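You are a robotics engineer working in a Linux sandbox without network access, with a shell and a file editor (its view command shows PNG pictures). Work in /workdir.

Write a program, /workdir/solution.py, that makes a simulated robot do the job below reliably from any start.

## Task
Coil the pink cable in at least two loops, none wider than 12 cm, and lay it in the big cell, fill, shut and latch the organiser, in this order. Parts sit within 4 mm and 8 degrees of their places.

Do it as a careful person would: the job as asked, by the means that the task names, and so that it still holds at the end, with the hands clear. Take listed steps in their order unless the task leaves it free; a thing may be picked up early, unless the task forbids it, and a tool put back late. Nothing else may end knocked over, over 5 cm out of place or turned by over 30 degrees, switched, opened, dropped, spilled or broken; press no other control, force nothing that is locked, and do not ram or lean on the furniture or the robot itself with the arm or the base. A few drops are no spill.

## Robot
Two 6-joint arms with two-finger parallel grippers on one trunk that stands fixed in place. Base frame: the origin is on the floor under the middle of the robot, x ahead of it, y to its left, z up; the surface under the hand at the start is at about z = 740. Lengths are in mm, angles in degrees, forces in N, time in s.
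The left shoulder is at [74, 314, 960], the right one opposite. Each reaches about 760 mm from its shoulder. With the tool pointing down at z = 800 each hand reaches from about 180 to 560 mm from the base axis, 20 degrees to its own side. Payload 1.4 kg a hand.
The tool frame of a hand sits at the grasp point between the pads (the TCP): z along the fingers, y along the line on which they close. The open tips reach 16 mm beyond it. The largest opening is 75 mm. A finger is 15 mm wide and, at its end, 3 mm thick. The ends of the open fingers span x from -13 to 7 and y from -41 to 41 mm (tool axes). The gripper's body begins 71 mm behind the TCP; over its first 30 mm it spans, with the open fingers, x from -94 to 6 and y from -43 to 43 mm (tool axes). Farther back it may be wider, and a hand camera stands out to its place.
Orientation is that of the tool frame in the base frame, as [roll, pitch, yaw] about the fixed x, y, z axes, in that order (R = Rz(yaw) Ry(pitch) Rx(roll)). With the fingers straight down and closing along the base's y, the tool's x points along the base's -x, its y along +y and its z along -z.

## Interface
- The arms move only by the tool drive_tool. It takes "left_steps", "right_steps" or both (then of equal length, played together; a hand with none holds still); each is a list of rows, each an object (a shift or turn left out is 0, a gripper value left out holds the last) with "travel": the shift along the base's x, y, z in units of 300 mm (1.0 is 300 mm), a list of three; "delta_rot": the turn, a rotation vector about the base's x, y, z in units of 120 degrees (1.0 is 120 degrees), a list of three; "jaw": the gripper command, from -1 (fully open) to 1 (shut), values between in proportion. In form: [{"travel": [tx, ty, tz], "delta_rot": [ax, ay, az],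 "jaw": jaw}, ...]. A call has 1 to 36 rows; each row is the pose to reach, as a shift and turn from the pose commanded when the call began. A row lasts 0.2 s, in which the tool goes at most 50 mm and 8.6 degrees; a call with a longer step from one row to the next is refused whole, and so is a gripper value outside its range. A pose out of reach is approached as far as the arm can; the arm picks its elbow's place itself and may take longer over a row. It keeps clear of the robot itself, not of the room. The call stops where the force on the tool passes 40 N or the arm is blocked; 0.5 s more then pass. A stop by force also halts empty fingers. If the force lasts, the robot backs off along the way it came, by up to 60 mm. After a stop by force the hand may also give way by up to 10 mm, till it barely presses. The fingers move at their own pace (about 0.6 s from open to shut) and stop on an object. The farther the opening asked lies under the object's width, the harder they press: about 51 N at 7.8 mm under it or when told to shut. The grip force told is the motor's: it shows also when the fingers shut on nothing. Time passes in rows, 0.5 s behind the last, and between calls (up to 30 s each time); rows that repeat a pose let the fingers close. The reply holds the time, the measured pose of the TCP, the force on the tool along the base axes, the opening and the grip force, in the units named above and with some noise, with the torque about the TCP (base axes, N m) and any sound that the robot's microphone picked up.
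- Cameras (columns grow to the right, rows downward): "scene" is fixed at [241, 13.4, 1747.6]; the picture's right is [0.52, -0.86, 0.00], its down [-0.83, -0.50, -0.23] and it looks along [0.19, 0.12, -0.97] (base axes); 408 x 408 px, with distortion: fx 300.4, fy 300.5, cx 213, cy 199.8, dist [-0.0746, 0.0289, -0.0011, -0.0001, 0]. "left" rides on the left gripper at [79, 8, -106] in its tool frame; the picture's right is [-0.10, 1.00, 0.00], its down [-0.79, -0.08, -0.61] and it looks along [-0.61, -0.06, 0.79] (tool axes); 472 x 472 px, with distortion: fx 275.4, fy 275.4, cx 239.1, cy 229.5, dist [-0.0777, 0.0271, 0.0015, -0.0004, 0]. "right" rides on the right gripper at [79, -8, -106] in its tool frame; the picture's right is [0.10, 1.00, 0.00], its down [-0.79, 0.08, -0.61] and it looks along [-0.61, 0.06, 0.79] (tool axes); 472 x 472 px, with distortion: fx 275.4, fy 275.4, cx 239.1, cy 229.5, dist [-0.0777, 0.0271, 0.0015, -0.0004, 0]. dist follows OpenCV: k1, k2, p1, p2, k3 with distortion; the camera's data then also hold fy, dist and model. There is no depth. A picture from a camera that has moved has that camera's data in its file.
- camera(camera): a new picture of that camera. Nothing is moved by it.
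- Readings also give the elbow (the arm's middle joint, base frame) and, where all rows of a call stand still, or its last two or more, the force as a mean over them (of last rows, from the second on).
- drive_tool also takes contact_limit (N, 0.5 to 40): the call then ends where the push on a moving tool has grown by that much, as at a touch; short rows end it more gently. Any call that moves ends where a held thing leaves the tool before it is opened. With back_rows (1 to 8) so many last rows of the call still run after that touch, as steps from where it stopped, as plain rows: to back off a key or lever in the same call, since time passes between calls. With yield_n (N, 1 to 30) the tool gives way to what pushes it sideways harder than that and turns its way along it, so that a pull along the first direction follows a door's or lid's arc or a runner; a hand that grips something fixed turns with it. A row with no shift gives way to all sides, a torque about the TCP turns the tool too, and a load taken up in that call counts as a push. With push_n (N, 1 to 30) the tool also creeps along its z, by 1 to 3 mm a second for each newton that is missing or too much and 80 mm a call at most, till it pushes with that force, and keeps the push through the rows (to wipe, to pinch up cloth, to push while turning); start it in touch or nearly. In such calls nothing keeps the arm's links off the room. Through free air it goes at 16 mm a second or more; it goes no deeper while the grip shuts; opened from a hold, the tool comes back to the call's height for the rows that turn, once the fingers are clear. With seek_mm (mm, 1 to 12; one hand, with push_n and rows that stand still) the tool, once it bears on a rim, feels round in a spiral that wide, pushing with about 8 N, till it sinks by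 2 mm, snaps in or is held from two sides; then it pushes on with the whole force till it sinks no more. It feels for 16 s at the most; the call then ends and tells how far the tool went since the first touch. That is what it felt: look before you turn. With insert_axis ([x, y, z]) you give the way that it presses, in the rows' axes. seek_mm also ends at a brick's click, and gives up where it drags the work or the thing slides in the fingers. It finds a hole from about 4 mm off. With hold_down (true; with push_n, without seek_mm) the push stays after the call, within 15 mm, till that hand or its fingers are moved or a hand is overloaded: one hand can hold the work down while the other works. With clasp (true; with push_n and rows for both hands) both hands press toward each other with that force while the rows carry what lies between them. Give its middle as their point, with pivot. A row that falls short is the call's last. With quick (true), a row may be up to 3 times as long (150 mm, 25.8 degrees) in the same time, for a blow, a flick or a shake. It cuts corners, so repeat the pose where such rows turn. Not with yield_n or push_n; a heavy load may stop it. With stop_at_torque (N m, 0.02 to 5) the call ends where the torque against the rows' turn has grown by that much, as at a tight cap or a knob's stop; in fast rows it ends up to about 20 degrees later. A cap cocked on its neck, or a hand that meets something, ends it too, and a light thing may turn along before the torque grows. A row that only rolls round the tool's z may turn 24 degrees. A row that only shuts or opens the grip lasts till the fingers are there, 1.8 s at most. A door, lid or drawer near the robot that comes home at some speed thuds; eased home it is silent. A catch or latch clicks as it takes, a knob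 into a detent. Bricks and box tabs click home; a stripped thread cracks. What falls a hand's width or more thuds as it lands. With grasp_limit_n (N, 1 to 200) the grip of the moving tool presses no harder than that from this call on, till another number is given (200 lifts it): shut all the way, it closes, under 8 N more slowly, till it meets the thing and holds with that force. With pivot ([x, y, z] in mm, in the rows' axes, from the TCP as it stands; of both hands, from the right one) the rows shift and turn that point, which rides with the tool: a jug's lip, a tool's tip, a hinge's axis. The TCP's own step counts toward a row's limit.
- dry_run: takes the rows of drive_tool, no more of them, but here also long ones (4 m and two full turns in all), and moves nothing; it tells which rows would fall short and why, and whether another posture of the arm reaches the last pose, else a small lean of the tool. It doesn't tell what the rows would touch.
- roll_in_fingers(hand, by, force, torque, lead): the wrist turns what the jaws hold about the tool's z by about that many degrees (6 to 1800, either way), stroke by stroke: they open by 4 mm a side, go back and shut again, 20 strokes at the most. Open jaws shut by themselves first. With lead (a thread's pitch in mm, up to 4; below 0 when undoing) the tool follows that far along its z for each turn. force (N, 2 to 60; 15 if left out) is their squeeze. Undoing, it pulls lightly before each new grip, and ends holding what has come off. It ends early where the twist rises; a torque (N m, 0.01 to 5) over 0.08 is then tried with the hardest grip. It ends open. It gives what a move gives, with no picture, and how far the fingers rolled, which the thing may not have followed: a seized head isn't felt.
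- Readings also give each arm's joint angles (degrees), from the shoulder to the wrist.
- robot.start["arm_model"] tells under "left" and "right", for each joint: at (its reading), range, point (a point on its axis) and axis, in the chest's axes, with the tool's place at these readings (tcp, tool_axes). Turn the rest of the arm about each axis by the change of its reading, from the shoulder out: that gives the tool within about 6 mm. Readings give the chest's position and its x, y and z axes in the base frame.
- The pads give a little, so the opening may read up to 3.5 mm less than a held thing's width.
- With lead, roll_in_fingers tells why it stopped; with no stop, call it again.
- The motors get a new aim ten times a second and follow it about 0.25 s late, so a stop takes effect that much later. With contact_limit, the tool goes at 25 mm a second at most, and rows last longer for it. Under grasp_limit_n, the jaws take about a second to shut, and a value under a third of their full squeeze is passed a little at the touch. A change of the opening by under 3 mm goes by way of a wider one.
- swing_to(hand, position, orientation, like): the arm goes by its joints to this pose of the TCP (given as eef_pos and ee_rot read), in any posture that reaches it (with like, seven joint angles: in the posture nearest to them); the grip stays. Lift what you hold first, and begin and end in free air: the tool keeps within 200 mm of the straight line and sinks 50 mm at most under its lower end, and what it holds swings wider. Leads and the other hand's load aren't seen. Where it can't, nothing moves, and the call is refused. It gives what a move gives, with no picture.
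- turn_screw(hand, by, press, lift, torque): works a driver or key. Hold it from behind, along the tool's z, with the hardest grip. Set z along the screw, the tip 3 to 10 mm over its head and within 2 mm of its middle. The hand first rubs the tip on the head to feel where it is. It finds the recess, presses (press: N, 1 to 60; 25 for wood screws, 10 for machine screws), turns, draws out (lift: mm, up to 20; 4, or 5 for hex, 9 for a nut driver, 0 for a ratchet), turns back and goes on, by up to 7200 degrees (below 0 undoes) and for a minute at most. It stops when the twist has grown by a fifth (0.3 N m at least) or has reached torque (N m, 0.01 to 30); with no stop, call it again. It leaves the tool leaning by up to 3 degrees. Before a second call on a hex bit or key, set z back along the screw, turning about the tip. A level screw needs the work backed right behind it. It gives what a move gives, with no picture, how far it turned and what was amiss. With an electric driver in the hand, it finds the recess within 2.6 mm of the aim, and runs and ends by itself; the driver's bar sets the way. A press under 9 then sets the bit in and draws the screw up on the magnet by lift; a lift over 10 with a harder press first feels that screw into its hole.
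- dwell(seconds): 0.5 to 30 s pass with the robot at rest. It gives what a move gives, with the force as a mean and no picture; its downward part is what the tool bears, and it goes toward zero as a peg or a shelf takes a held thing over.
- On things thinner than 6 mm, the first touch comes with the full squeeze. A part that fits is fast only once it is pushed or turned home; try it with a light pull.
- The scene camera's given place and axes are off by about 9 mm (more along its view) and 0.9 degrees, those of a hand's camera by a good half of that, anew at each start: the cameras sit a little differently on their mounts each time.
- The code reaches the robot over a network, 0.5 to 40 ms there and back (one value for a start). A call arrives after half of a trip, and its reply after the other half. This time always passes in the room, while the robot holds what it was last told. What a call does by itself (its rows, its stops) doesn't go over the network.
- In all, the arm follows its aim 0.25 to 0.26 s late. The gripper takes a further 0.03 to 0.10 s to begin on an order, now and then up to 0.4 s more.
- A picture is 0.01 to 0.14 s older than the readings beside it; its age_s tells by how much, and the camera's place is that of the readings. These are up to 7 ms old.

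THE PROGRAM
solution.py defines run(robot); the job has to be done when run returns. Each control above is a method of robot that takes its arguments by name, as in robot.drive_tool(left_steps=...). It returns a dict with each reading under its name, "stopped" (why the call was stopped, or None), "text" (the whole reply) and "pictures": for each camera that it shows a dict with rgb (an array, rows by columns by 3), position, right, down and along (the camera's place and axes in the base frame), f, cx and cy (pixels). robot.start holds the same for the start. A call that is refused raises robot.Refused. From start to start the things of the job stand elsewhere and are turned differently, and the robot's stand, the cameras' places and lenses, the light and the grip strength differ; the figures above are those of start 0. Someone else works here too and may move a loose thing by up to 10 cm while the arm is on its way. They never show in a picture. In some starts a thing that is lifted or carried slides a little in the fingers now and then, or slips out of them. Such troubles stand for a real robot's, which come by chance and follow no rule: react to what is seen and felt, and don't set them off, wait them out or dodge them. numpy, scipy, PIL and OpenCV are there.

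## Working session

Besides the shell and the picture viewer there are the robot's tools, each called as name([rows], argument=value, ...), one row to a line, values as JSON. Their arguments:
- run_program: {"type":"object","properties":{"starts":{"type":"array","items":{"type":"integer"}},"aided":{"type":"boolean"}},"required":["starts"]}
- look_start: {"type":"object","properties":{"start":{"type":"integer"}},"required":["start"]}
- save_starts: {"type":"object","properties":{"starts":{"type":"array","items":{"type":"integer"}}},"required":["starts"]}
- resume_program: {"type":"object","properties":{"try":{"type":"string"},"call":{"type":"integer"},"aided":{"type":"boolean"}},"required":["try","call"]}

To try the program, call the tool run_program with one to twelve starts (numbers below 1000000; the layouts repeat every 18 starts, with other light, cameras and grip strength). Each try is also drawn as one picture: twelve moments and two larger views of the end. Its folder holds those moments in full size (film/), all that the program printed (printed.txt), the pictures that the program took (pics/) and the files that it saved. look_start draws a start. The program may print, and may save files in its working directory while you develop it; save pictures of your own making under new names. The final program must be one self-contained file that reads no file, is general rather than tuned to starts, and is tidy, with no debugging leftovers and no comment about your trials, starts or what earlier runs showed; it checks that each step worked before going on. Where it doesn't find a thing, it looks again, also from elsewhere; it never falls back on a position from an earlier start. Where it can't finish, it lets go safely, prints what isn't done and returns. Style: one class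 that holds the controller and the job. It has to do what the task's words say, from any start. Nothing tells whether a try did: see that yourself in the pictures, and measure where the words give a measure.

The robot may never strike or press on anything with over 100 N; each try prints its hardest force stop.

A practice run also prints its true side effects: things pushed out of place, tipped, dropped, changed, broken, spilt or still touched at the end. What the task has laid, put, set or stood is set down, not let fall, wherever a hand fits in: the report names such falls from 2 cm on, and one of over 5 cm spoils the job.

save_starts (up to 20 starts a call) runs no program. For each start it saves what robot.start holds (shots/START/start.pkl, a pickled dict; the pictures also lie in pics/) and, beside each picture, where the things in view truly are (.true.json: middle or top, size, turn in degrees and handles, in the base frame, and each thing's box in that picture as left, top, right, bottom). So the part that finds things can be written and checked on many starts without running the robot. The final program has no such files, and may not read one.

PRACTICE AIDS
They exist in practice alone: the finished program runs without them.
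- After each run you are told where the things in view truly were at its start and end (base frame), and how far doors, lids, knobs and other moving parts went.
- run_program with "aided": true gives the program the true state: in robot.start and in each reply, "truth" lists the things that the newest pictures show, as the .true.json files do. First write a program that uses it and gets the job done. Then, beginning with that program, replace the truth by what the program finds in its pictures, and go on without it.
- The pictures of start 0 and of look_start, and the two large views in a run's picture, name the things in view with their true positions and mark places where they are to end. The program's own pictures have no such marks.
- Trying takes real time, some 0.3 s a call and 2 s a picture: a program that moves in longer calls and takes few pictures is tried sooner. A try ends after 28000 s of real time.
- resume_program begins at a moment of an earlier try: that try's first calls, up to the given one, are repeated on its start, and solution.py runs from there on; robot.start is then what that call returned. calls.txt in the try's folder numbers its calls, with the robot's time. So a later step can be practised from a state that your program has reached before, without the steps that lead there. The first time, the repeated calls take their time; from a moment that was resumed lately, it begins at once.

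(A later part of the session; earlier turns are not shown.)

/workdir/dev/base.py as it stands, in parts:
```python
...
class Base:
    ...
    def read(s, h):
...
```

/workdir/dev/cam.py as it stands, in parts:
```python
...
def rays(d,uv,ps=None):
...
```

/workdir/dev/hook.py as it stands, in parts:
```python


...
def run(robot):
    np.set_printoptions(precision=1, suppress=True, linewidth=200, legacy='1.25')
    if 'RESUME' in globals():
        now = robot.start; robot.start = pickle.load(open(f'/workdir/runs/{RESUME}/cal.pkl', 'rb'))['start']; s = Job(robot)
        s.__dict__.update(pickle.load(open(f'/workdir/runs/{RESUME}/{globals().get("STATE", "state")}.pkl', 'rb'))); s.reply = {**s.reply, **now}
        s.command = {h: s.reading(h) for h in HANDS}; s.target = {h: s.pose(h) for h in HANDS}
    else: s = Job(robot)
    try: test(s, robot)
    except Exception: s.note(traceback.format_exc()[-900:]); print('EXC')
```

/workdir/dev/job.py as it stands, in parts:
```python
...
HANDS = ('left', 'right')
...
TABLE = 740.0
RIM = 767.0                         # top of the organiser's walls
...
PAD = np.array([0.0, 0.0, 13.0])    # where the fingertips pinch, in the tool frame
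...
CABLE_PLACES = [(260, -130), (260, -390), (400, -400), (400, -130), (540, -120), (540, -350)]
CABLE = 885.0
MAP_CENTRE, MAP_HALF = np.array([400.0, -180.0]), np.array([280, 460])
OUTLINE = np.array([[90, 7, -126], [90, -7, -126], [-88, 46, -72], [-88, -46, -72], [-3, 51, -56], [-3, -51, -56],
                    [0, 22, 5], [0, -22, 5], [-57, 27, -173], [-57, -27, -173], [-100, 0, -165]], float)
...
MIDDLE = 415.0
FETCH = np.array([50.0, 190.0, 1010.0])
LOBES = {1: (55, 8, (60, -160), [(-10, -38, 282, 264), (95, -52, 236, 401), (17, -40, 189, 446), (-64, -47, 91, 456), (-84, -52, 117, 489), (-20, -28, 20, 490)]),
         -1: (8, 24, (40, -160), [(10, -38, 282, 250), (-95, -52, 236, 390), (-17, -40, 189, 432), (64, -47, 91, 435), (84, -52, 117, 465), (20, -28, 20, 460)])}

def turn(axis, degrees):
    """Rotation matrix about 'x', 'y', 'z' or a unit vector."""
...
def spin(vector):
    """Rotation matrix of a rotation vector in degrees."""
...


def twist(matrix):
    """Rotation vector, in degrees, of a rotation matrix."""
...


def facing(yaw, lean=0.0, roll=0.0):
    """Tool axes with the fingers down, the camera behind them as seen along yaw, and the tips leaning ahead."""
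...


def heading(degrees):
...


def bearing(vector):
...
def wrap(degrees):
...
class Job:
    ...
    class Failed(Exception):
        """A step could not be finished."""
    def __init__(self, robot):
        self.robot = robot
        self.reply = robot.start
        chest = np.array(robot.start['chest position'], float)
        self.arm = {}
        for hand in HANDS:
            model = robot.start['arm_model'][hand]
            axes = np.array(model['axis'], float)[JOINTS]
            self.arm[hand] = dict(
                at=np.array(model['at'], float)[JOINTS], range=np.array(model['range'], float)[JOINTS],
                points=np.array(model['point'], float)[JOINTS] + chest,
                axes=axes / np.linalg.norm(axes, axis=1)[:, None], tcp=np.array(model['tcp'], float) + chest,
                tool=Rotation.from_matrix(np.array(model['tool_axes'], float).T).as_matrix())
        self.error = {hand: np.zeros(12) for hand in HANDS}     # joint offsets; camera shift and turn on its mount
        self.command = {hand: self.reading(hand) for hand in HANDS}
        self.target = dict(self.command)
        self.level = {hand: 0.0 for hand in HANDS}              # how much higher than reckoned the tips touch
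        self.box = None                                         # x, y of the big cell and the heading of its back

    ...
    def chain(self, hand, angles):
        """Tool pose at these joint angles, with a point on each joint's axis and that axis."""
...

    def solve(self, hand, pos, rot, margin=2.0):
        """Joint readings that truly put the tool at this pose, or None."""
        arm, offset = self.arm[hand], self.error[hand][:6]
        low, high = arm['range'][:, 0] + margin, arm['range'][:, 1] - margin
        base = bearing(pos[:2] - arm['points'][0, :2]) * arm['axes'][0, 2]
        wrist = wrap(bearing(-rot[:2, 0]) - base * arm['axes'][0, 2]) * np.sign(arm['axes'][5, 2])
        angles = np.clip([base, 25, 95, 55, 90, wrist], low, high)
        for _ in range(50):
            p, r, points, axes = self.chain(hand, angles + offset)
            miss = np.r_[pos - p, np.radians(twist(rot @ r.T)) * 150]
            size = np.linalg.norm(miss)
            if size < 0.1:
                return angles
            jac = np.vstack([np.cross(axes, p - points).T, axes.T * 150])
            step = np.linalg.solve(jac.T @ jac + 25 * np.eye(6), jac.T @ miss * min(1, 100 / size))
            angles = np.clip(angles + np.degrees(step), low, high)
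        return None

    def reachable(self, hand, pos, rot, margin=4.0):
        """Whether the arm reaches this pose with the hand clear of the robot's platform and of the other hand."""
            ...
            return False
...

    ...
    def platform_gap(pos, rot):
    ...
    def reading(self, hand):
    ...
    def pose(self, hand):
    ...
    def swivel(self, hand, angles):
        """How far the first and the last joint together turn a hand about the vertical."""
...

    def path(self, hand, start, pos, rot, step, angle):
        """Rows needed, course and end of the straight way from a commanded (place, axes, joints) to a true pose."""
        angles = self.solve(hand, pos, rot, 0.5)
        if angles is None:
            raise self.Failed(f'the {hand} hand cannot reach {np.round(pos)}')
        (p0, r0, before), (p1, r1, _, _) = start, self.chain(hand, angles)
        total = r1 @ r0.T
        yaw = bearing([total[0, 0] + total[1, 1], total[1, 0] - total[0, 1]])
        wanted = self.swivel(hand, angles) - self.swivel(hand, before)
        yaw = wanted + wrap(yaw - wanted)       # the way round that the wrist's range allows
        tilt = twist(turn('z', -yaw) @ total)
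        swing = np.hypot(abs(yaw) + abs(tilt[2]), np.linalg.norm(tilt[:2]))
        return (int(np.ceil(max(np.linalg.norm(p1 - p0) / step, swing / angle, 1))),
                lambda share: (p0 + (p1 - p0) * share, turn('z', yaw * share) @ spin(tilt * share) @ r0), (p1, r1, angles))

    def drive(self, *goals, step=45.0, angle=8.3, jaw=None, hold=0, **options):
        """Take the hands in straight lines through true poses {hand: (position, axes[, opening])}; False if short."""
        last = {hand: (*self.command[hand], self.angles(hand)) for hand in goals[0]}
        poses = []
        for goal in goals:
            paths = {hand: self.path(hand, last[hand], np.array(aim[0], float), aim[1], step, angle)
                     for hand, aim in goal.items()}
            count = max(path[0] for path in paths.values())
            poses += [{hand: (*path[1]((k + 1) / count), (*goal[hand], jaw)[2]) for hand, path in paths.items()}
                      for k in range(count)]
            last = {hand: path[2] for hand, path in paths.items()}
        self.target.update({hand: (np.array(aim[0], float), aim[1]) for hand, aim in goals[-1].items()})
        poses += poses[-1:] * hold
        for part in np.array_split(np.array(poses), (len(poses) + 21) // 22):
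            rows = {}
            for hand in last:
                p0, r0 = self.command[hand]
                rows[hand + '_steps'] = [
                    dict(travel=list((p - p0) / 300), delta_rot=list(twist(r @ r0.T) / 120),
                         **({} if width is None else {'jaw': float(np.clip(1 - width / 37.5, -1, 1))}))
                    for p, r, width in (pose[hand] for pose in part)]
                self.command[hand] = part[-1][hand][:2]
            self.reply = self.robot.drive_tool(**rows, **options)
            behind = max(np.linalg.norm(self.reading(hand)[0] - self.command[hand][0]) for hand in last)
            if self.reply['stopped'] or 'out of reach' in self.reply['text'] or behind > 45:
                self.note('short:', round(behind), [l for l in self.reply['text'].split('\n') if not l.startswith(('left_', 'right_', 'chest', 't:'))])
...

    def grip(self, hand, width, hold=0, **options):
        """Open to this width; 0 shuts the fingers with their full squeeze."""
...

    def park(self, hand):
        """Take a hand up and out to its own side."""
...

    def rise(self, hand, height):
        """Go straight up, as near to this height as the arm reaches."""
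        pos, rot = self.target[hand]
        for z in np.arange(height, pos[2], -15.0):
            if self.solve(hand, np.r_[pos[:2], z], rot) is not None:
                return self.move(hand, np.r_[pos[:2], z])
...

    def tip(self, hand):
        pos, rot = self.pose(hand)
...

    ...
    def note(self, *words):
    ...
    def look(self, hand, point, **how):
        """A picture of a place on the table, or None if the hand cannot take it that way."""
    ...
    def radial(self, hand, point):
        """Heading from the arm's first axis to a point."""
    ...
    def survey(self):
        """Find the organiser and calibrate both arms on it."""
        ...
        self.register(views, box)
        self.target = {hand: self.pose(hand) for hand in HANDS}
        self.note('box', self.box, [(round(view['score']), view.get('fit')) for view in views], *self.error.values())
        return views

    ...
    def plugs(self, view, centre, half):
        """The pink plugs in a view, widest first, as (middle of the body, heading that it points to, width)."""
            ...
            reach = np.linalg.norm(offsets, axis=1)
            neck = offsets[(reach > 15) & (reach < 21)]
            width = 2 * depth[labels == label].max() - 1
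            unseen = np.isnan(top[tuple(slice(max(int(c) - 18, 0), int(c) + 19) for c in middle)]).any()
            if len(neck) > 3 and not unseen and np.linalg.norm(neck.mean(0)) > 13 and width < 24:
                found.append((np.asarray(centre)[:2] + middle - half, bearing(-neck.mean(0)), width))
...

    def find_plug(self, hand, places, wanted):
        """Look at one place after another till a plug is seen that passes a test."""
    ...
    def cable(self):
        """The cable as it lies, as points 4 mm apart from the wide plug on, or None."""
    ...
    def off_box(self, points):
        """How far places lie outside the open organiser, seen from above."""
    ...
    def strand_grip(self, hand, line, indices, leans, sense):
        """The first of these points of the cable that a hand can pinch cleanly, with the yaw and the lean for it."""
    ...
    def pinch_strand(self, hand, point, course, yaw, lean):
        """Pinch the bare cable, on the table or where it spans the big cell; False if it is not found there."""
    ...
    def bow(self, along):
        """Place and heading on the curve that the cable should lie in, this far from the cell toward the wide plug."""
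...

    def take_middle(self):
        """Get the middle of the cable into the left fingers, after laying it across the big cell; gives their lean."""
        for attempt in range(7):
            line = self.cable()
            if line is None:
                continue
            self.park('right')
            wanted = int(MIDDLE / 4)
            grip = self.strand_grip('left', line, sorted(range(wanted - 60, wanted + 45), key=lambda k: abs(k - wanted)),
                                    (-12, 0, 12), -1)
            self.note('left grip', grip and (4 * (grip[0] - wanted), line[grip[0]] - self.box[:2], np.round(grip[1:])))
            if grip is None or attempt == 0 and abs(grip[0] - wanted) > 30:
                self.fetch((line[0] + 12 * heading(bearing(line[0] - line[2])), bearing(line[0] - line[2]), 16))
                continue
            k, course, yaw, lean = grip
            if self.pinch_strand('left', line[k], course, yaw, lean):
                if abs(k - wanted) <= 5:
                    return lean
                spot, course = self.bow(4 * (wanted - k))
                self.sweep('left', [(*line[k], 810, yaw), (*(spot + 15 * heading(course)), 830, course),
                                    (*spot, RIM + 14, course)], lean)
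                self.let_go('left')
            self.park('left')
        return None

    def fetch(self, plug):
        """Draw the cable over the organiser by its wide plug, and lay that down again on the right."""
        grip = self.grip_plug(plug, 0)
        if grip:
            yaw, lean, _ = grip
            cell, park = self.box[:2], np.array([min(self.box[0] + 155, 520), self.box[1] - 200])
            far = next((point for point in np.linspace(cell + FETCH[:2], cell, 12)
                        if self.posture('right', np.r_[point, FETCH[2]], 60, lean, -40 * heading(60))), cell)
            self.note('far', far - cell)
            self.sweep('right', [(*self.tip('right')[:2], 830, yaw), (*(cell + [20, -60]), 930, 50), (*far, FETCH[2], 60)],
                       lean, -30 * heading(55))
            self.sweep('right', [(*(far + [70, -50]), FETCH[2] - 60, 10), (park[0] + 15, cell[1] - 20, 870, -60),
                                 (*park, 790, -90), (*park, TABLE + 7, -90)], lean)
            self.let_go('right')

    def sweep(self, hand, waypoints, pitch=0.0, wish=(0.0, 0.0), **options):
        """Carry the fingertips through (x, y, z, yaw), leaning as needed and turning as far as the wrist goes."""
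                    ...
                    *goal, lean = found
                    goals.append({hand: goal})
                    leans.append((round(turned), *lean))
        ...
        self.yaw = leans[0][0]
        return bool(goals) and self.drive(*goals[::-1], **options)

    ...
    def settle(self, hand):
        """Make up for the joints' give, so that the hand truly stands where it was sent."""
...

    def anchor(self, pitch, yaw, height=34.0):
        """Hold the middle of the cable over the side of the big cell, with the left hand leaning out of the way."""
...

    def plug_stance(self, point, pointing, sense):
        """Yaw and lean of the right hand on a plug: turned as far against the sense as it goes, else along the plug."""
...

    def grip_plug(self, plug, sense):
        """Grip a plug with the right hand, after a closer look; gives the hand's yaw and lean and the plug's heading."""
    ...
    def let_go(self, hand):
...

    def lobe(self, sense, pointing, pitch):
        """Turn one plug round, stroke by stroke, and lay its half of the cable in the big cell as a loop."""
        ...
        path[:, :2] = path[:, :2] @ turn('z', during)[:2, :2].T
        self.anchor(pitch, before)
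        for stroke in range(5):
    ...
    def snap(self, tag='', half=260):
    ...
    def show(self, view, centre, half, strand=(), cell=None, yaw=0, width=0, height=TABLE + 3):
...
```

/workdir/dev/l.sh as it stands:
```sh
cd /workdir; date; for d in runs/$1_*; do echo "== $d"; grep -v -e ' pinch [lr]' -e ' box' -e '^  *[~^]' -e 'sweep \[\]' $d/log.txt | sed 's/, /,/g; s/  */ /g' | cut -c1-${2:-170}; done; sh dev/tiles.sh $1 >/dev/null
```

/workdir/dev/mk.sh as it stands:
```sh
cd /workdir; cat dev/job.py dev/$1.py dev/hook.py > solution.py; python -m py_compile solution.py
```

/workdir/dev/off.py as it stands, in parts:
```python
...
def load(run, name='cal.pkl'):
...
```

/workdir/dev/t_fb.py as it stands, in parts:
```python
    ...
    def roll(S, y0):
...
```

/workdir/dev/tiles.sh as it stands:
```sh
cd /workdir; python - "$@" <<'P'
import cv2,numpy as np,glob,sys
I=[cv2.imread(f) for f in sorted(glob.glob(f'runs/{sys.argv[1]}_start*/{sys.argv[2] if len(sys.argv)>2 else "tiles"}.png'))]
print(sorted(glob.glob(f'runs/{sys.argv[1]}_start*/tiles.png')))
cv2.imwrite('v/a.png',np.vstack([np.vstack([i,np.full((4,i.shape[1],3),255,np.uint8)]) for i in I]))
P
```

```bash
cd /workdir; cat > dev/ed.py <<'E'
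class Ed:
    def __init__(s,f='/workdir/dev/job.py'): s.f=f; s.t=open(f).read()
    def put(s,a,b,new=''):
        i=s.t.index(a); j=s.t.index(b,i); s.t=s.t[:i]+new+s.t[j:]
    def rep(s,a,b):
        assert a in s.t, a
        s.t=s.t.replace(a,b)
    def save(s): open(s.f,'w').write(s.t)
E
python - <<'P'
import sys; sys.path.insert(0,'dev')
from ed import Ed
e=Ed()
e.put("    def solve(","    def reachable(",'''    def solve(self, hand, pos, rot, margin=2.0, seed=None, loose=False):
        """Joint readings that truly put the tool at this pose, or None; if loose, as near to the pose as they get."""
        arm, offset, lever = self.arm[hand], self.error[hand][:6], 60 if loose else 150
        low, high = np.maximum(arm['range'][:, 0] + margin, [-180, -180, ELBOW_BENT, -180, 0, -180]), arm['range'][:, 1] - margin
        if seed is None:
            base = bearing(pos[:2] - arm['points'][0, :2]) * arm['axes'][0, 2]
            wrist = wrap(bearing(-rot[:2, 0]) - base * arm['axes'][0, 2]) * np.sign(arm['axes'][5, 2])
            seed = [base, 25, 95, 55, 90, wrist]
        angles = np.clip(seed, low, high)
        for _ in range(30):
            p, r, points, axes = self.chain(hand, angles + offset)
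            miss = np.r_[pos - p, np.radians(twist(rot @ r.T)) * lever]
            size = np.linalg.norm(miss)
            if size < 0.1:
                return angles
            jac = np.vstack([np.cross(axes, p - points).T, axes.T * lever])
            pull = jac.T @ miss
            jac[:, (angles <= low) & (pull < 0) | (angles >= high) & (pull > 0)] = 0
            step = np.linalg.solve(jac.T @ jac + (400 if loose else 25) * np.eye(6), jac.T @ miss * min(1, 100 / size))
            angles = np.clip(angles + np.degrees(step), low, high)
        return angles if loose else None

''')
e.rep("CABLE = 885.0\n","CABLE = 885.0\nELBOW_BENT = 34.0                   # the least bend of the elbow that keeps the arm from being stretched\n")
e.put("    def path(","    def grip(",'''    def path(self, hand, start, pos, rot, step, angle):
        """Joint readings along the way to a true pose: on a straight line if the arm allows, else by the joints."""
        end = self.solve(hand, pos, rot, 1.5)
        if end is None:
            end = self.solve(hand, pos, rot, 1.5, start, loose=True)
        (p0, r0, _, _), (p1, r1, _, _) = (self.chain(hand, angles + self.error[hand][:6]) for angles in (start, end))
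        total = r1 @ r0.T
        yaw = bearing([total[0, 0] + total[1, 1], total[1, 0] - total[0, 1]])
        wanted = self.swivel(hand, end) - self.swivel(hand, start)
        yaw = wanted + wrap(yaw - wanted)       # the way round that the wrist's range allows
        tilt = twist(turn('z', -yaw) @ total)
        swing = np.hypot(abs(yaw) + abs(tilt[2]), np.linalg.norm(tilt[:2]))
        shares = np.linspace(0, 1, int(max(np.linalg.norm(p1 - p0) / step, swing / angle)) + 2)[1:]
        plain = start + shares[:, None] * (end - start)
        straight = [self.solve(hand, p0 + (p1 - p0) * share, turn('z', yaw * share) @ spin(tilt * share) @ r0, 1.0, seed)
                    for share, seed in zip(shares, plain)]
        return list(plain) if any(angles is None for angles in straight) else straight

    def drive(self, hand, *goals, step=45.0, angle=8.0, jaw=None, hold=0, **options):
        """Take a hand through true poses (position, axes), then hold for some rows; False if it stops or falls short."""
        way, poses = [self.aims[hand]], [self.command[hand]]
        for pos, rot in goals:
            way += self.path(hand, way[-1], np.array(pos, float), rot, step, angle)
        for angles in way[1:]:
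            (p0, r0), (p1, r1, _, _) = poses[-1], self.chain(hand, angles)
            p1[0] += max(0.0, 4 - self.platform_gap(p1, r1))
            swing = twist(r1 @ r0.T)
            count = int(max(np.linalg.norm(p1 - p0) / 49.5, np.linalg.norm(swing) / 8.5)) + 1
            poses += [(p0 + (p1 - p0) * share, spin(swing * share) @ r0) for share in np.arange(1, count + 1) / count]
        self.aims[hand], self.target[hand] = way[-1], self.chain(hand, way[-1] + self.error[hand][:6])[:2]
        poses = poses[1:] + poses[-1:] * hold
        grip = {} if jaw is None else {'jaw': float(np.clip(1 - jaw / 37.5, -1, 1))}
        for part in np.array_split(np.arange(len(poses)), (len(poses) + 21) // 22):
            p0, r0 = self.command[hand]
            rows = [dict(travel=list((poses[k][0] - p0) / 300), delta_rot=list(twist(poses[k][1] @ r0.T) / 120), **grip)
                    for k in part]
            self.reply = self.robot.drive_tool(**{hand + '_steps': rows}, **options)
            self.command[hand] = poses[part[-1]]
            behind = np.linalg.norm(self.reading(hand)[0] - self.command[hand][0])
            if self.reply['stopped'] or 'out of reach' in self.reply['text'] or behind > 45:
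                self.note('short:', round(behind), [l[l.find('row'):] for l in self.reply['text'].split('\\n') if 'row' in l])
                self.resume(hand)
                return False
        return True

    def resume(self, hand):
        """Take the place where a hand stands as the one that it was sent to."""
        self.command[hand], self.target[hand], self.aims[hand] = self.reading(hand), self.pose(hand), self.angles(hand)

    def move(self, hand, pos=None, rot=None, **options):
        pos = self.target[hand][0] if pos is None else pos
        rot = self.target[hand][1] if rot is None else rot
        return self.drive(hand, (pos, rot), **options)

''')
e.rep('''        self.command = {hand: self.reading(hand) for hand in HANDS}
        self.target = dict(self.command)
''','''        self.command, self.target, self.aims = {}, {}, {}       # where each hand was sent: as read, truly, as joints
        for hand in HANDS:
            self.resume(hand)
''')
e.rep("        self.target = {hand: self.pose(hand) for hand in HANDS}\n","        self.target = {hand: self.chain(hand, self.aims[hand] + self.error[hand][:6])[:2] for hand in HANDS}\n")
e.put("    def rise(","    def tip(",'''    def rise(self, hand, height):
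        """Go straight up to this height."""
        return self.move(hand, np.r_[self.target[hand][0][:2], height])

''')
e.rep("goals.append({hand: goal})","goals.append(goal)")
e.rep("self.drive(*goals[::-1], **options)","self.drive(hand, *goals[::-1], **options)")
e.rep('''            neck = offsets[(reach > 15) & (reach < 21)]
''','''            rays = middle + np.arange(9, 23)[:, None, None] * heading(np.arange(0, 360, 6.0)).T
            filled = ndi.uniform_filter1d(ndi.map_coordinates(mask * 1.0, rays.T, order=1).mean(1), 3, mode='wrap')
            course = 6.0 * np.argmax(filled - 0.6 * np.roll(filled, 30))
            neck = offsets[(reach > 15) & (reach < 21) & (offsets @ heading(course) > 0.87 * reach)]
''')
e.rep("if len(neck) > 3 and not unseen and np.linalg.norm(neck.mean(0)) > 13 and width < 24:","if len(neck) > 3 and not unseen and 8.5 < width < 24:")
e.put("    def take_middle(","    def sweep(",'''    def take_middle(self):
        """Draw the cable across the big cell and get its middle into the left fingers; gives their lean."""
        wanted = int(MIDDLE / 4)
        near = sorted(range(wanted - 70, wanted + 45), key=lambda k: abs(k - wanted))
        for attempt in range(7):
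            line = self.cable()
            if line is None:
                continue
            self.park('right')
            grip = self.strand_grip('left', line, near[:9], (-12,), -1) or self.strand_grip('left', line, near, (-12, 0, 12, 24), -1)
            self.note('left grip', grip and (4 * (grip[0] - wanted), line[grip[0]] - self.box[:2], np.round(grip[1:])))
            if grip is None:
                pointing = bearing(line[0] - line[2])
                self.fetch((line[0] + 12 * heading(pointing), pointing, 16))
                continue
            k, course, yaw, lean = grip
            if self.pinch_strand('left', line[k], course, yaw, lean):
                if k in near[:9] and lean < 0 and abs(yaw - course) < 20 and self.off_box(line[k]) < 60:
                    return lean
                spot, course = self.bow(4 * (wanted - k))
                self.sweep('left', [(*line[k], 810, yaw), (*(spot + 25 * heading(course + 45)), 830, course),
                                    (*spot, RIM + 14, course)], lean)
                self.let_go('left')
            self.park('left')
        return None

    def fetch(self, plug):
        """Draw the cable toward the organiser by its wide plug, and lay that down again on the right."""
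        grip = self.grip_plug(plug, 0)
        if grip:
            yaw, lean, _ = grip
            cell, spot = self.box[:2], self.parking()
            self.sweep('right', [(*self.tip('right')[:2], 830, yaw), (*(cell + [20, -60]), 930, 50), (*(cell + [50, 150]), 980, 60),
                                 (*(cell + [120, 100]), 930, 10), (spot[0] + 15, cell[1] - 20, 870, -60),
                                 (*spot, 790, -90), (*spot, TABLE + 7, -90)], lean)
            self.let_go('right')

    def parking(self):
        """Where the wide plug lies out of the way."""
        return np.array([min(self.box[0] + 180, 525), self.box[1] - 200])

''')
e.put("    def anchor(","    def plug_stance(",'''    def anchor(self, pitch, yaw, radius=52.0, height=34.0, roll=42.0):
        """Hold the middle of the cable over the side of the big cell, with the left hand leaning out of the way."""
        options = product((0, 6, 12, 20, 30), (0, 8, 16), (0, -8, -16, 8, -26))
        for back, less, more in sorted(options, key=lambda option: 1.5 * option[0] + option[1] + abs(option[2]) / 2):
            course = yaw - back * np.sign(yaw - 10)
            rot = turn(np.r_[heading(course), 0], less - roll) @ facing(course, pitch + more)
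            pos = np.r_[self.box[:2] + radius * heading(course + 90), TABLE + height] - rot @ PAD
            if self.reachable('left', pos - [8, 0, 0], rot):
                self.note('anchor', course, roll - less, more, pitch)
                self.move('left', pos, rot, step=25)
                return self.settle('left')
        raise self.Failed('the left hand cannot hold the cable over the big cell')

''')
e.rep("self.anchor(pitch, before)","self.anchor(pitch, *before)")
e.rep("LOBES = {1: (55, 8, (60, -160),","LOBES = {1: ((55, 25, 50, 28), 8, (45, -150),").__class__
e.rep("-1: (8, 24, (40, -160),","-1: ((8,), 24, (40, -160),")
e.rep("    def lobe(",'''    def park_plug(self, places):
        """Lay the wide plug out of the way of the small one."""
        for attempt in range(3):
            plug = self.find_plug('right', places, lambda plug: plug[2] > 14)
            grip = plug and self.grip_plug(plug, 0)
            if grip:
                spot = self.parking()
                self.sweep('right', [(*self.tip('right')[:2], 800, grip[0]), (*spot, 800, -85), (*spot, TABLE + 7, -85)], grip[1])
                return self.let_go('right')

    def lobe(''')
e.save()
h=Ed('/workdir/dev/hook.py'); h.rep("s.command = {h: s.reading(h) for h in HANDS}; s.target = {h: s.pose(h) for h in HANDS}","[s.resume(h) for h in HANDS]"); h.save()
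P
cat > dev/t_p7.py <<'E'

def test(s, robot):
    views = s.survey()
    pickle.dump(dict(views=views, error=s.error, box=s.box, start={k: v for k, v in robot.start.items() if k != 'pictures'}), open('cal.pkl', 'wb'))
    pitch = s.take_middle()
    if pitch is None: return s.note('no middle')
    s.rise('left', 820)
    s.anchor(pitch, 55, 25, 50, 28)
    pickle.dump(dict(error=s.error, box=s.box, level=s.level), open('state.pkl', 'wb'))
    s.park_plug([s.box[:2] + p for p in ([130, -220], [150, -130], [150, -400], [0, -330])])
    s.snap('anchor')
    def cell():
        v = s.look('right', s.box[:2] + [0, -10], yaw=s.radial('right', s.box), height=900, lean=5)
        if v: s.show(v, s.box[:2], 100, height=TABLE + 14)
    s.note('B', s.lobe(1, 380, pitch)); cell()
    s.note('A', s.lobe(-1, -100, pitch)); cell()
    s.park('right')
    s.anchor(pitch, 24, 44, 30, 12); s.anchor(pitch, 24, 46, 12, 12)
    s.let_go('left'); s.park('left'); cell()
E
sh dev/mk.sh t_p7
cat > /tmp/a.py <<'E'
import sys; sys.path.insert(0,'/workdir/dev')
from off import *
import time
s,d=load('048_start4')
class Rb:
    def drive_tool(_, **k):
        h=[x for x in k if x.endswith('_steps')][0][:-6]; p0,r0=s.command[h]; P=[(np.zeros(3),np.eye(3))]+[(np.array(r['travel'])*300,spin(np.array(r['delta_rot'])*120)) for r in k[h+'_steps']]
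        print(len(P)-1, max(np.linalg.norm(a[0]-b[0]) for a,b in zip(P,P[1:])), max(np.linalg.norm(twist(a[1]@b[1].T)) for a,b in zip(P,P[1:])))
        return {**s.reply, h+'_eef_pos':p0+P[-1][0], h+'_ee_rot':Rotation.from_matrix(P[-1][1]@r0).as_euler('xyz',degrees=True),'stopped':None,'text':''}
s.robot=Rb(); t=time.time()
s.park('left'); s.move('left',[305,-146,790],facing(46,12)); print(s.target['left'][0]); s.rise('left',1100); print(s.target['left'][0], twist(s.target['left'][1]@facing(46,12).T)); s.park('left'); print(time.time()-t)
for v in d['views'][7:]: print(s.plugs(v,[400,-250],200))
E
python /tmp/a.py
```

```text
9 42.61367375917454 1.1301714835020233
14 44.1640697777827 2.728917196966851
[ 305. -146.  790.]
7 43.84610087862163 4.123949511599129
[ 302.4 -141.1 1094.7] [-25.3 -13.8  -0.8]
14 43.270908374354285 3.4081962520980404
0.0658273696899414
[(array([ 456.8, -326.3]), 13.132021811084382, 22.323807579381203), (array([ 474.8, -381.1]), 13.734361644284004, 16.88854381999832)]
[]
[]
[]
[]
[]
[]
```

run_program(starts=[0,2,4,6,9,10,13,14,7], aided=true)

```text
start 0: the program ran to its end; ended at 315 s after 206 calls; force stops 0; side effects: none; picture: runs/049_start0/film.png
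truly, at the start (base frame, mm): pink cable middle [443.0, -170.0, 742.0]; big cell top [400.0, 96.0, 742.0], turned -81.0 degrees; guest cable organiser middle [393.0, 128.0, 753.0], turned -81.0 degrees; strapped white cable middle [416.0, 199.0, 752.0], turned -81.0 degrees; strapped white cable middle [454.0, 375.0, 750.0], turned -124.0 degrees; organiser lid middle [524.0, 148.0, 751.0], turned to 188.4 degrees (shut 0.0, open 200.0); wide pink plug middle [600.0, -125.0, 744.0], turned -85.0 degrees
truly, at the end (base frame, mm): pink cable middle [396.0, 57.0, 755.0]; big cell top [399.0, 99.0, 742.0], turned -81.0 degrees; guest cable organiser middle [392.0, 131.0, 753.0], turned -81.0 degrees; strapped white cable middle [415.0, 202.0, 752.0], turned -81.0 degrees; strapped white cable middle [454.0, 375.0, 750.0], turned -124.0 degrees; wide pink plug middle [451.0, 104.0, 751.0], turned -155.0 degrees; organiser lid middle [523.0, 151.0, 751.0], turned to 188.4 degrees (shut 0.0, open 200.0); right organiser latch middle [604.0, 107.0, 743.0], turned to 88.3 degrees (shut 0.0, open 110.0); leaflet middle [792.0, 131.0, 873.0], turned -85.0 degrees
truly, parts that move: organiser lid turns from 0 (shut) to 200 (open) degrees: 188.4 at the start, 188.4 to 188.4 on the way, 188.4 at the end; right organiser latch turns from 0 (shut) to 110 (open) degrees: 88 at the start, 88 to 88.3 on the way, 88.3 at the end; left organiser latch turns from 0 (shut) to 110 (open) degrees: 88 at the start, 88 to 88.2 on the way, 88.2 at the end

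start 2: the program ran to its end; ended at 192 s after 146 calls; force stops 0; side effects: none; picture: runs/049_start2/film.png
truly, at the start (base frame, mm): pink cable middle [352.0, -336.0, 742.0]; big cell top [382.0, 11.0, 742.0], turned -81.0 degrees; guest cable organiser middle [375.0, 43.0, 753.0], turned -81.0 degrees; strapped white cable middle [397.0, 115.0, 752.0], turned -81.0 degrees; strapped white cable middle [335.0, 274.0, 750.0], turned -89.0 degrees; organiser lid middle [505.0, 65.0, 751.0], turned to 188.4 degrees (shut 0.0, open 200.0); wide pink plug middle [490.0, -249.0, 744.0], turned -68.0 degrees; small pink plug middle [512.0, -305.0, 743.0], turned -68.0 degrees; leaflet middle [709.0, -5.0, 873.0], turned -105.0 degrees
truly, at the end (base frame, mm): pink cable middle [352.0, -336.0, 742.0]; big cell top [382.0, 11.0, 742.0], turned -81.0 degrees; guest cable organiser middle [375.0, 43.0, 753.0], turned -81.0 degrees; strapped white cable middle [397.0, 115.0, 752.0], turned -81.0 degrees; small pink plug middle [512.0, -305.0, 743.0], turned -68.0 degrees; wide pink plug middle [490.0, -249.0, 744.0], turned -68.0 degrees
truly, parts that move: organiser lid turns from 0 (shut) to 200 (open) degrees: 188.4 at the start, 188.4 to 188.4 on the way, 188.4 at the end; left organiser latch turns from 0 (shut) to 110 (open) degrees: 88 at the start, 88 to 88 on the way, 88 at the end; right organiser latch turns from 0 (shut) to 110 (open) degrees: 88 at the start, 88 to 88 on the way, 88 at the end

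start 4: the program ran to its end; ended at 302 s after 205 calls; force stops 0; side effects: none; picture: runs/049_start4/film.png
truly, at the start (base frame, mm): pink cable middle [302.0, -409.0, 742.0]; big cell top [332.0, -38.0, 742.0], turned -90.0 degrees; guest cable organiser middle [330.0, -5.0, 753.0], turned -90.0 degrees; strapped white cable middle [363.0, 62.0, 752.0], turned -90.0 degrees; strapped white cable middle [431.0, 209.0, 750.0], turned 94.0 degrees; wide pink plug middle [448.0, -336.0, 744.0], turned -74.0 degrees; organiser lid middle [462.0, -4.0, 751.0], turned to 188.4 degrees (shut 0.0, open 200.0); small pink plug middle [464.0, -394.0, 743.0], turned -74.0 degrees; leaflet middle [710.0, -20.0, 873.0], turned -85.0 degrees
truly, at the end (base frame, mm): pink cable middle [313.0, -40.0, 751.0]; big cell top [331.0, -35.0, 742.0], turned -90.0 degrees; guest cable organiser middle [329.0, -1.0, 753.0], turned -90.0 degrees; strapped white cable middle [362.0, 65.0, 752.0], turned -90.0 degrees; strapped white cable middle [431.0, 209.0, 750.0], turned 94.0 degrees; wide pink plug middle [381.0, -40.0, 752.0], turned -161.0 degrees; small pink plug middle [225.0, -108.0, 751.0], turned 175.0 degrees; organiser lid middle [461.0, -1.0, 751.0], turned to 188.4 degrees (shut 0.0, open 200.0); leaflet middle [710.0, -20.0, 873.0], turned -85.0 degrees
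truly, parts that move: organiser lid turns from 0 (shut) to 200 (open) degrees: 188.4 at the start, 188.4 to 188.4 on the way, 188.4 at the end; left organiser latch turns from 0 (shut) to 110 (open) degrees: 88 at the start, 88 to 88.2 on the way, 88.2 at the end; right organiser latch turns from 0 (shut) to 110 (open) degrees: 88 at the start, 88 to 88.1 on the way, 88.1 at the end

start 6: the program ran to its end; ended at 473 s after 300 calls; force stops 0; side effects: none; picture: runs/049_start6/film.png
truly, at the start (base frame, mm): pink cable middle [392.0, -352.0, 742.0]; big cell top [322.0, -91.0, 742.0], turned -100.0 degrees; guest cable organiser middle [327.0, -58.0, 753.0], turned -100.0 degrees; strapped white cable middle [371.0, 2.0, 752.0], turned -100.0 degrees; strapped white cable middle [527.0, 115.0, 750.0], turned 58.0 degrees; organiser lid middle [457.0, -82.0, 751.0], turned to 188.4 degrees (shut 0.0, open 200.0); wide pink plug middle [545.0, -359.0, 744.0], turned -122.0 degrees; small pink plug middle [513.0, -410.0, 743.0], turned -122.0 degrees
truly, at the end (base frame, mm): pink cable middle [307.0, -94.0, 748.0]; big cell top [320.0, -90.0, 742.0], turned -100.0 degrees; guest cable organiser middle [324.0, -57.0, 753.0], turned -100.0 degrees; strapped white cable middle [369.0, 3.0, 752.0], turned -100.0 degrees; strapped white cable middle [527.0, 115.0, 750.0], turned 58.0 degrees; wide pink plug middle [367.0, -94.0, 751.0], turned -159.0 degrees; small pink plug middle [243.0, -158.0, 749.0], turned 178.0 degrees; organiser lid middle [454.0, -79.0, 751.0], turned to 188.4 degrees (shut 0.0, open 200.0); right organiser latch middle [517.0, -147.0, 743.0], turned to 88.5 degrees (shut 0.0, open 110.0)
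truly, parts that move: organiser lid turns from 0 (shut) to 200 (open) degrees: 188.4 at the start, 188.4 to 188.4 on the way, 188.4 at the end; left organiser latch turns from 0 (shut) to 110 (open) degrees: 88 at the start, 88 to 88.3 on the way, 88.3 at the end; right organiser latch turns from 0 (shut) to 110 (open) degrees: 88 at the start, 88 to 88.5 on the way, 88.5 at the end

start 9: the program ran to its end; ended at 200 s after 146 calls; force stops 0; side effects: none; picture: runs/049_start9/film.png
truly, at the start (base frame, mm): pink cable middle [311.0, -261.0, 742.0]; big cell top [240.0, 100.0, 742.0], turned -124.0 degrees; guest cable organiser middle [258.0, 129.0, 753.0], turned -124.0 degrees; strapped white cable middle [323.0, 165.0, 752.0], turned -124.0 degrees; strapped white cable middle [355.0, 325.0, 750.0], turned 33.0 degrees; right organiser latch middle [396.0, -33.0, 743.0], turned to 88.0 degrees (shut 0.0, open 110.0); organiser lid middle [367.0, 55.0, 751.0], turned to 188.4 degrees (shut 0.0, open 200.0); wide pink plug middle [451.0, -177.0, 744.0], turned -70.0 degrees
truly, at the end (base frame, mm): pink cable middle [311.0, -261.0, 742.0]; big cell top [240.0, 100.0, 742.0], turned -124.0 degrees; guest cable organiser middle [258.0, 129.0, 753.0], turned -124.0 degrees; strapped white cable middle [323.0, 165.0, 752.0], turned -124.0 degrees; strapped white cable middle [355.0, 325.0, 750.0], turned 33.0 degrees; small pink plug middle [472.0, -234.0, 743.0], turned -70.0 degrees; wide pink plug middle [451.0, -177.0, 744.0], turned -70.0 degrees; organiser lid middle [367.0, 55.0, 751.0], turned to 188.4 degrees (shut 0.0, open 200.0)
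truly, parts that move: right organiser latch turns from 0 (shut) to 110 (open) degrees: 88 at the start, 88 to 88 on the way, 88 at the end; organiser lid turns from 0 (shut) to 200 (open) degrees: 188.4 at the start, 188.4 to 188.4 on the way, 188.4 at the end; left organiser latch turns from 0 (shut) to 110 (open) degrees: 88 at the start, 88 to 88 on the way, 88 at the end

start 10: the program ran to its end; ended at 283 s after 186 calls; force stops 0; side effects: none; picture: runs/049_start10/film.png
truly, at the start (base frame, mm): pink cable middle [365.0, -256.0, 742.0]; big cell top [355.0, 145.0, 742.0], turned -67.0 degrees; guest cable organiser middle [340.0, 175.0, 753.0], turned -67.0 degrees; strapped white cable middle [345.0, 250.0, 752.0], turned -67.0 degrees; strapped white cable middle [280.0, 367.0, 750.0], turned 134.0 degrees; organiser lid middle [462.0, 226.0, 751.0], turned to 188.4 degrees (shut 0.0, open 200.0); wide pink plug middle [511.0, -184.0, 744.0], turned -74.0 degrees; small pink plug middle [527.0, -242.0, 743.0], turned -75.0 degrees
truly, at the end (base frame, mm): pink cable middle [355.0, 147.0, 750.0]; big cell top [355.0, 145.0, 742.0], turned -67.0 degrees; guest cable organiser middle [340.0, 175.0, 753.0], turned -67.0 degrees; strapped white cable middle [345.0, 250.0, 752.0], turned -67.0 degrees; strapped white cable middle [280.0, 367.0, 750.0], turned 134.0 degrees; small pink plug middle [300.0, 133.0, 748.0], turned -163.0 degrees; wide pink plug middle [412.0, 119.0, 750.0], turned -162.0 degrees; organiser lid middle [462.0, 227.0, 751.0], turned to 188.4 degrees (shut 0.0, open 200.0)
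truly, parts that move: organiser lid turns from 0 (shut) to 200 (open) degrees: 188.4 at the start, 188.4 to 188.4 on the way, 188.4 at the end; left organiser latch turns from 0 (shut) to 110 (open) degrees: 88 at the start, 88 to 88 on the way, 88 at the end; right organiser latch turns from 0 (shut) to 110 (open) degrees: 88 at the start, 88 to 88 on the way, 88 at the end

start 13: the program ran to its end; ended at 258 s after 187 calls; force stops 0; side effects: none; picture: runs/049_start13/film.png
truly, at the start (base frame, mm): pink cable middle [277.0, -136.0, 742.0]; big cell top [363.0, 90.0, 742.0], turned -100.0 degrees; guest cable organiser middle [366.0, 123.0, 753.0], turned -100.0 degrees; strapped white cable middle [410.0, 183.0, 752.0], turned -100.0 degrees; strapped white cable middle [439.0, 411.0, 750.0], turned 117.0 degrees; small pink plug middle [364.0, -117.0, 743.0], turned -127.0 degrees; wide pink plug middle [401.0, -70.0, 744.0], turned -127.0 degrees; organiser lid middle [497.0, 101.0, 751.0], turned to 188.4 degrees (shut 0.0, open 200.0)
truly, at the end (base frame, mm): pink cable middle [434.0, 9.0, 751.0]; big cell top [363.0, 90.0, 742.0], turned -100.0 degrees; guest cable organiser middle [366.0, 123.0, 753.0], turned -100.0 degrees; strapped white cable middle [410.0, 183.0, 752.0], turned -100.0 degrees; strapped white cable middle [439.0, 411.0, 750.0], turned 117.0 degrees; wide pink plug middle [475.0, -152.0, 744.0], turned 147.0 degrees; small pink plug middle [465.0, -90.0, 743.0], turned 109.0 degrees; organiser lid middle [497.0, 101.0, 751.0], turned to 188.4 degrees (shut 0.0, open 200.0)
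truly, parts that move: organiser lid turns from 0 (shut) to 200 (open) degrees: 188.4 at the start, 188.4 to 188.4 on the way, 188.4 at the end; left organiser latch turns from 0 (shut) to 110 (open) degrees: 88 at the start, 88 to 88 on the way, 88 at the end; right organiser latch turns from 0 (shut) to 110 (open) degrees: 88 at the start, 88 to 88 on the way, 88 at the end

start 14: the program ran to its end; ended at 197 s after 159 calls; force stops 0; side effects: none; picture: runs/049_start14/film.png
truly, at the start (base frame, mm): pink cable middle [286.0, -313.0, 742.0]; big cell top [257.0, -89.0, 742.0], turned -94.0 degrees; guest cable organiser middle [257.0, -56.0, 753.0], turned -94.0 degrees; strapped white cable middle [295.0, 8.0, 752.0], turned -94.0 degrees; strapped white cable middle [378.0, 288.0, 750.0], turned 118.0 degrees; wide pink plug middle [380.0, -243.0, 744.0], turned -87.0 degrees; small pink plug middle [384.0, -303.0, 743.0], turned -87.0 degrees; organiser lid middle [389.0, -65.0, 751.0], turned to 188.4 degrees (shut 0.0, open 200.0); leaflet middle [657.0, -172.0, 873.0], turned -100.0 degrees
truly, at the end (base frame, mm): pink cable middle [320.0, -189.0, 752.0]; guest cable organiser middle [257.0, -56.0, 753.0], turned -94.0 degrees; strapped white cable middle [295.0, 8.0, 752.0], turned -94.0 degrees; strapped white cable middle [378.0, 288.0, 750.0], turned 118.0 degrees; small pink plug middle [393.0, -308.0, 743.0], turned -150.0 degrees; wide pink plug middle [391.0, -244.0, 744.0], turned -145.0 degrees; organiser lid middle [389.0, -65.0, 751.0], turned to 188.4 degrees (shut 0.0, open 200.0)
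truly, parts that move: organiser lid turns from 0 (shut) to 200 (open) degrees: 188.4 at the start, 188.4 to 188.4 on the way, 188.4 at the end; left organiser latch turns from 0 (shut) to 110 (open) degrees: 88 at the start, 88 to 88 on the way, 88 at the end; right organiser latch turns from 0 (shut) to 110 (open) degrees: 88 at the start, 88 to 88 on the way, 88 at the end

start 7: the program ran to its end; ended at 185 s after 151 calls; force stops 0; side effects: none; picture: runs/049_start7/film.png
truly, at the start (base frame, mm): pink cable middle [304.0, -326.0, 742.0]; big cell top [289.0, 10.0, 742.0], turned -118.0 degrees; guest cable organiser middle [303.0, 40.0, 753.0], turned -118.0 degrees; strapped white cable middle [364.0, 83.0, 752.0], turned -118.0 degrees; strapped white cable middle [271.0, 245.0, 750.0], turned -178.0 degrees; organiser lid middle [420.0, -22.0, 751.0], turned to 188.4 degrees (shut 0.0, open 200.0); right organiser latch middle [458.0, -106.0, 743.0], turned to 88.0 degrees (shut 0.0, open 110.0); wide pink plug middle [431.0, -223.0, 744.0], turned -62.0 degrees; small pink plug middle [459.0, -276.0, 743.0], turned -62.0 degrees; left organiser latch middle [511.0, -7.0, 743.0], turned to 88.0 degrees (shut 0.0, open 110.0); leaflet middle [670.0, 129.0, 873.0], turned -79.0 degrees
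truly, at the end (base frame, mm): pink cable middle [304.0, -326.0, 742.0]; big cell top [289.0, 10.0, 742.0], turned -118.0 degrees; guest cable organiser middle [303.0, 40.0, 753.0], turned -118.0 degrees; strapped white cable middle [364.0, 83.0, 752.0], turned -118.0 degrees; strapped white cable middle [271.0, 245.0, 750.0], turned -178.0 degrees; small pink plug middle [459.0, -276.0, 743.0], turned -62.0 degrees; wide pink plug middle [431.0, -223.0, 744.0], turned -62.0 degrees
truly, parts that move: organiser lid turns from 0 (shut) to 200 (open) degrees: 188.4 at the start, 188.4 to 188.4 on the way, 188.4 at the end; right organiser latch turns from 0 (shut) to 110 (open) degrees: 88 at the start, 88 to 88 on the way, 88 at the end; left organiser latch turns from 0 (shut) to 110 (open) degrees: 88 at the start, 88 to 88 on the way, 88 at the end
```

```bash
cd /workdir; sh dev/l.sh 049 110 | grep -v -e ' cable ' -e ' strand ' -e 'anchor 8 42 0' -e 'anchor 24 42 0' -e 'anchor 24 12 0' -e 'anchor 55 28 0'
```

```text
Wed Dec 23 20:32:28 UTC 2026
== runs/049_start0
59.6 left grip (-32,array([ -63.1,-236.9]),array([ 94., 64.,-12.]))
102.7 left grip (0,array([ -3. ,-17.9]),array([-132.,-132., -12.]))
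132.1 grip [ 171. -167.] -24 yaw -24 36 14.5
153.1 grip [ 189. -281.] -89 yaw -89 -12 9.9
153.1 stroke 1 pointing 271 can 336
161.6 turned to 508 [ 45. -150.]
175.6 grip [ 130. -198.] 36 yaw 36 36 10.4
175.6 stroke 1 pointing 396 can 336
180.8 turned to 508 [ 45. -150.]
195.1 grip [ 119. -197.] 48 yaw 48 24 11.0
195.1 stroke 1 pointing 408 can 336
200.1 turned to 508 [ 45. -150.]
214.7 grip [ 129. -189.] 52 yaw 52 24 11.0
214.7 stroke 1 pointing 412 can 336
218.4 turned to 508 [ 45. -150.]
232.9 grip [ 136. -188.] 53 yaw 53 24 11.0
232.9 stroke 1 pointing 413 can 336
236.7 turned to 508 [ 45. -150.]
239.0 B False
242.4 anchor 8 42.0 0 -12
256.1 grip [ 4. -179.] -74 yaw 106 0 15.1
256.1 stroke -1 pointing -74 can 268
262.8 turned to -261 [ 40. -160.]
278.8 grip [ 8. -177.] 174 yaw 160 -12 15.7
278.8 stroke -1 pointing -200 can 448
282.1 anchor 24 42.0 0 -12
293.4 laid 457
295.9 A True
== runs/049_start10
59.8 left grip (-80,array([-114.8,-328.1]),array([ 79., 49.,-12.]))
71.0 short: 56 ["row 1 (row 1: the arm would meet the robot's body; short by 4.0 mm and 7.0 degrees)"]
105.3 left grip (-4,array([ 6.2,-43.3]),array([ 63., 63.,-12.]))
129.2 grip [ 129. -216.] -57 yaw -57 0 14.4
147.8 grip [ 126. -330.] -90 yaw -90 0 10.0
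147.8 stroke 1 pointing 270 can 343
156.9 turned to 516 [ 45. -150.]
171.4 grip [ 66. -131.] 78 yaw 78 0 10.7
171.4 stroke 1 pointing 438 can 343
175.3 turned to 516 [ 45. -150.]
191.3 grip [ 70. -130.] 87 yaw -73 0 10.9
191.3 stroke 1 pointing 467 can 523
194.4 anchor 8 42.0 0 -12
206.6 laid 490
208.6 B True
211.6 anchor 8 42.0 0 -12
225.1 grip [ 178. -188.] -47 yaw 133 -12 14.4
225.1 stroke -1 pointing -47 can 261
233.0 turned to -253 [ 40. -160.]
248.4 grip [ 25. -156.] 168 yaw 161 0 14.5
248.4 stroke -1 pointing -199 can 441
251.3 anchor 24 42.0 0 -12
261.9 laid 450
264.2 A True
== runs/049_start13
63.9 left grip (-212,array([-148.9,-104.6]),array([ 42., 42.,-12.]))
68.8 short: 8 ["row 10 (row 10: the arm would meet the robot's body; short by 4.0 mm and 0.0 degrees)"]
90.4 left grip (-216,array([-145.8,-101.6]),array([ 35., 50.,-12.]))
132.4 left grip (0,array([ -32.9,-136.2]),array([-148.,-148., -12.]))
174.4 left grip (0,array([-32.2, 5.1]),array([ 6., 6.,-12.]))
198.1 left grip (0,array([-42.9, 4.9]),array([ 10., 10.,-12.]))
222.0 left grip (8,array([-33.1, 5.2]),array([-177.,-147., 12.]))
251.4 left grip (0,array([-43.7, 4.4]),array([ 12., -3.,-12.]))
258.4 no middle
== runs/049_start14
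67.4 left grip (-96,array([ -52.9,-151.6]),array([ 75., 45.,-12.]))
85.0 left grip (-104,array([ -50.6,-146.1]),array([ 71., 41.,-12.]))
93.1 short: 153 ["row 1 (row 1: the arm would meet the robot's body; short by 9.0 mm and 7.0 degrees)"]
127.5 left grip (0,array([ 17.6,-12.8]),array([ 40., 40.,-12.]))
144.7 left grip (0,array([ 18.5,-12.3]),array([ 39., 39.,-12.]))
162.0 left grip (0,array([ 20.7,-10.9]),array([ 41., 41.,-12.]))
179.1 left grip (0,array([ 18.5,-12.5]),array([ 40., 40.,-12.]))
196.3 left grip (0,array([ 17.9,-12.7]),array([ 41., 41.,-12.]))
197.3 no middle
== runs/049_start2
67.9 left grip (-160,array([-123.9,-224.7]),array([ 31., 46.,-12.]))
88.0 left grip (-164,array([-119.8,-223.1]),array([ 33., 48.,-12.]))
108.2 left grip (-160,array([-123.3,-223.6]),array([ 29., 44.,-12.]))
128.2 left grip (-160,array([-123.8,-225.5]),array([ 30., 45.,-12.]))
148.2 left grip (-164,array([-120.1,-223. ]),array([ 31., 46.,-12.]))
168.5 left grip (-160,array([-124. ,-225.5]),array([ 31., 46.,-12.]))
188.6 left grip (-168,array([-116.6,-221. ]),array([ 32., 47.,-12.]))
192.3 no middle
== runs/049_start4
66.6 left grip None
80.4 grip [ 115. -300.] 17 yaw 17 12 14.3
109.8 left grip (0,array([ -31.9,-165.9]),array([ 68., 53.,-12.]))
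147.1 left grip (0,array([-7.1, 1.9]),array([ 43., 43.,-12.]))
171.0 grip [ 184. -202.] -57 yaw -57 24 14.0
188.9 grip [ 102. -321.] -93 yaw -93 0 9.9
188.9 stroke 1 pointing 267 can 330
196.7 turned to 494 [ 45. -150.]
212.6 grip [ 69. -126.] 58 yaw -102 -12 9.7
212.6 stroke 1 pointing 438 can 510
215.1 anchor 8 42.0 0 -12
227.3 laid 490
229.5 B True
232.7 anchor 8 42.0 0 -12
245.6 grip [ 178. -183.] -59 yaw 121 0 14.5
245.6 stroke -1 pointing -59 can 274
253.4 turned to -275 [ 40. -160.]
269.6 grip [ 35. -152.] 148 yaw 141 -12 15.9
269.6 stroke -1 pointing -219 can 454
272.2 anchor 24 42.0 0 -12
282.5 laid 460
284.5 A True
== runs/049_start6
65.7 left grip None
81.4 grip [ 217. -270.] -32 yaw -32 36 14.0
112.1 left grip None
126.3 grip [ 192. -195.] -57 yaw -57 12 14.3
157.6 left grip None
172.1 grip [ 193. -197.] -59 yaw -59 12 14.3
203.6 left grip None
218.1 grip [ 188. -197.] -64 yaw -64 0 14.3
249.9 left grip (-84,array([ 5.2,-62.8]),array([ 61., 46.,-12.]))
292.7 left grip (4,array([ 17.6,-40.9]),array([ 55., 55.,-12.]))
320.9 grip [ 189. -200.] -73 yaw -73 0 14.3
338.7 grip [ 147. -294.] -105 yaw -105 0 9.9
338.7 stroke 1 pointing 255 can 326
346.7 turned to 485 [ 45. -150.]
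360.1 grip [ 107. -143.] 23 yaw 23 12 9.6
360.1 stroke 1 pointing 383 can 326
365.1 turned to 485 [ 45. -150.]
381.1 grip [ 71. -126.] 58 yaw -115 -24 9.9
381.1 stroke 1 pointing 425 can 506
383.7 anchor 8 42.0 0 -12
397.6 laid 490
399.9 B True
403.2 anchor 8 42.0 0 -12
416.4 grip [ 181. -195.] -73 yaw 107 0 14.3
416.4 stroke -1 pointing -73 can 278
424.4 turned to -285 [ 40. -160.]
440.1 grip [ 31. -144.] 133 yaw 133 0 15.9
440.1 stroke -1 pointing -227 can 458
442.8 anchor 24 42.0 0 -12
453.0 laid 460
455.3 A True
== runs/049_start7
68.4 left grip (-144,array([-112.9,-227.9]),array([ 40., 40.,-12.]))
86.1 left grip (-144,array([-113.3,-228.3]),array([ 41., 41.,-12.]))
103.6 left grip (-148,array([-110.4,-225.8]),array([ 40., 40.,-12.]))
131.4 left grip (-144,array([-112.9,-228.4]),array([ 42., 42.,-12.]))
148.9 left grip (-144,array([-112.9,-228.5]),array([ 41., 41.,-12.]))
166.4 left grip (-144,array([-113. ,-228.5]),array([ 41., 41.,-12.]))
183.9 left grip (-144,array([-112.6,-228.3]),array([ 42., 42.,-12.]))
185.2 no middle
== runs/049_start9
87.0 left grip (-128,array([ -41.2,-260.5]),array([ 53., 23.,-12.]))
105.7 left grip (-128,array([ -41.5,-260.9]),array([ 52., 22.,-12.]))
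124.1 left grip (-124,array([ -43.1,-262.5]),array([ 54., 24.,-12.]))
142.8 left grip (-128,array([ -41.4,-260.2]),array([ 52., 22.,-12.]))
161.3 left grip (-128,array([ -41.7,-260.5]),array([ 52., 22.,-12.]))
179.8 left grip (-128,array([ -41.8,-260.3]),array([ 52., 22.,-12.]))
198.3 left grip (-124,array([ -43. ,-262.7]),array([ 54., 24.,-12.]))
199.6 no middle
```

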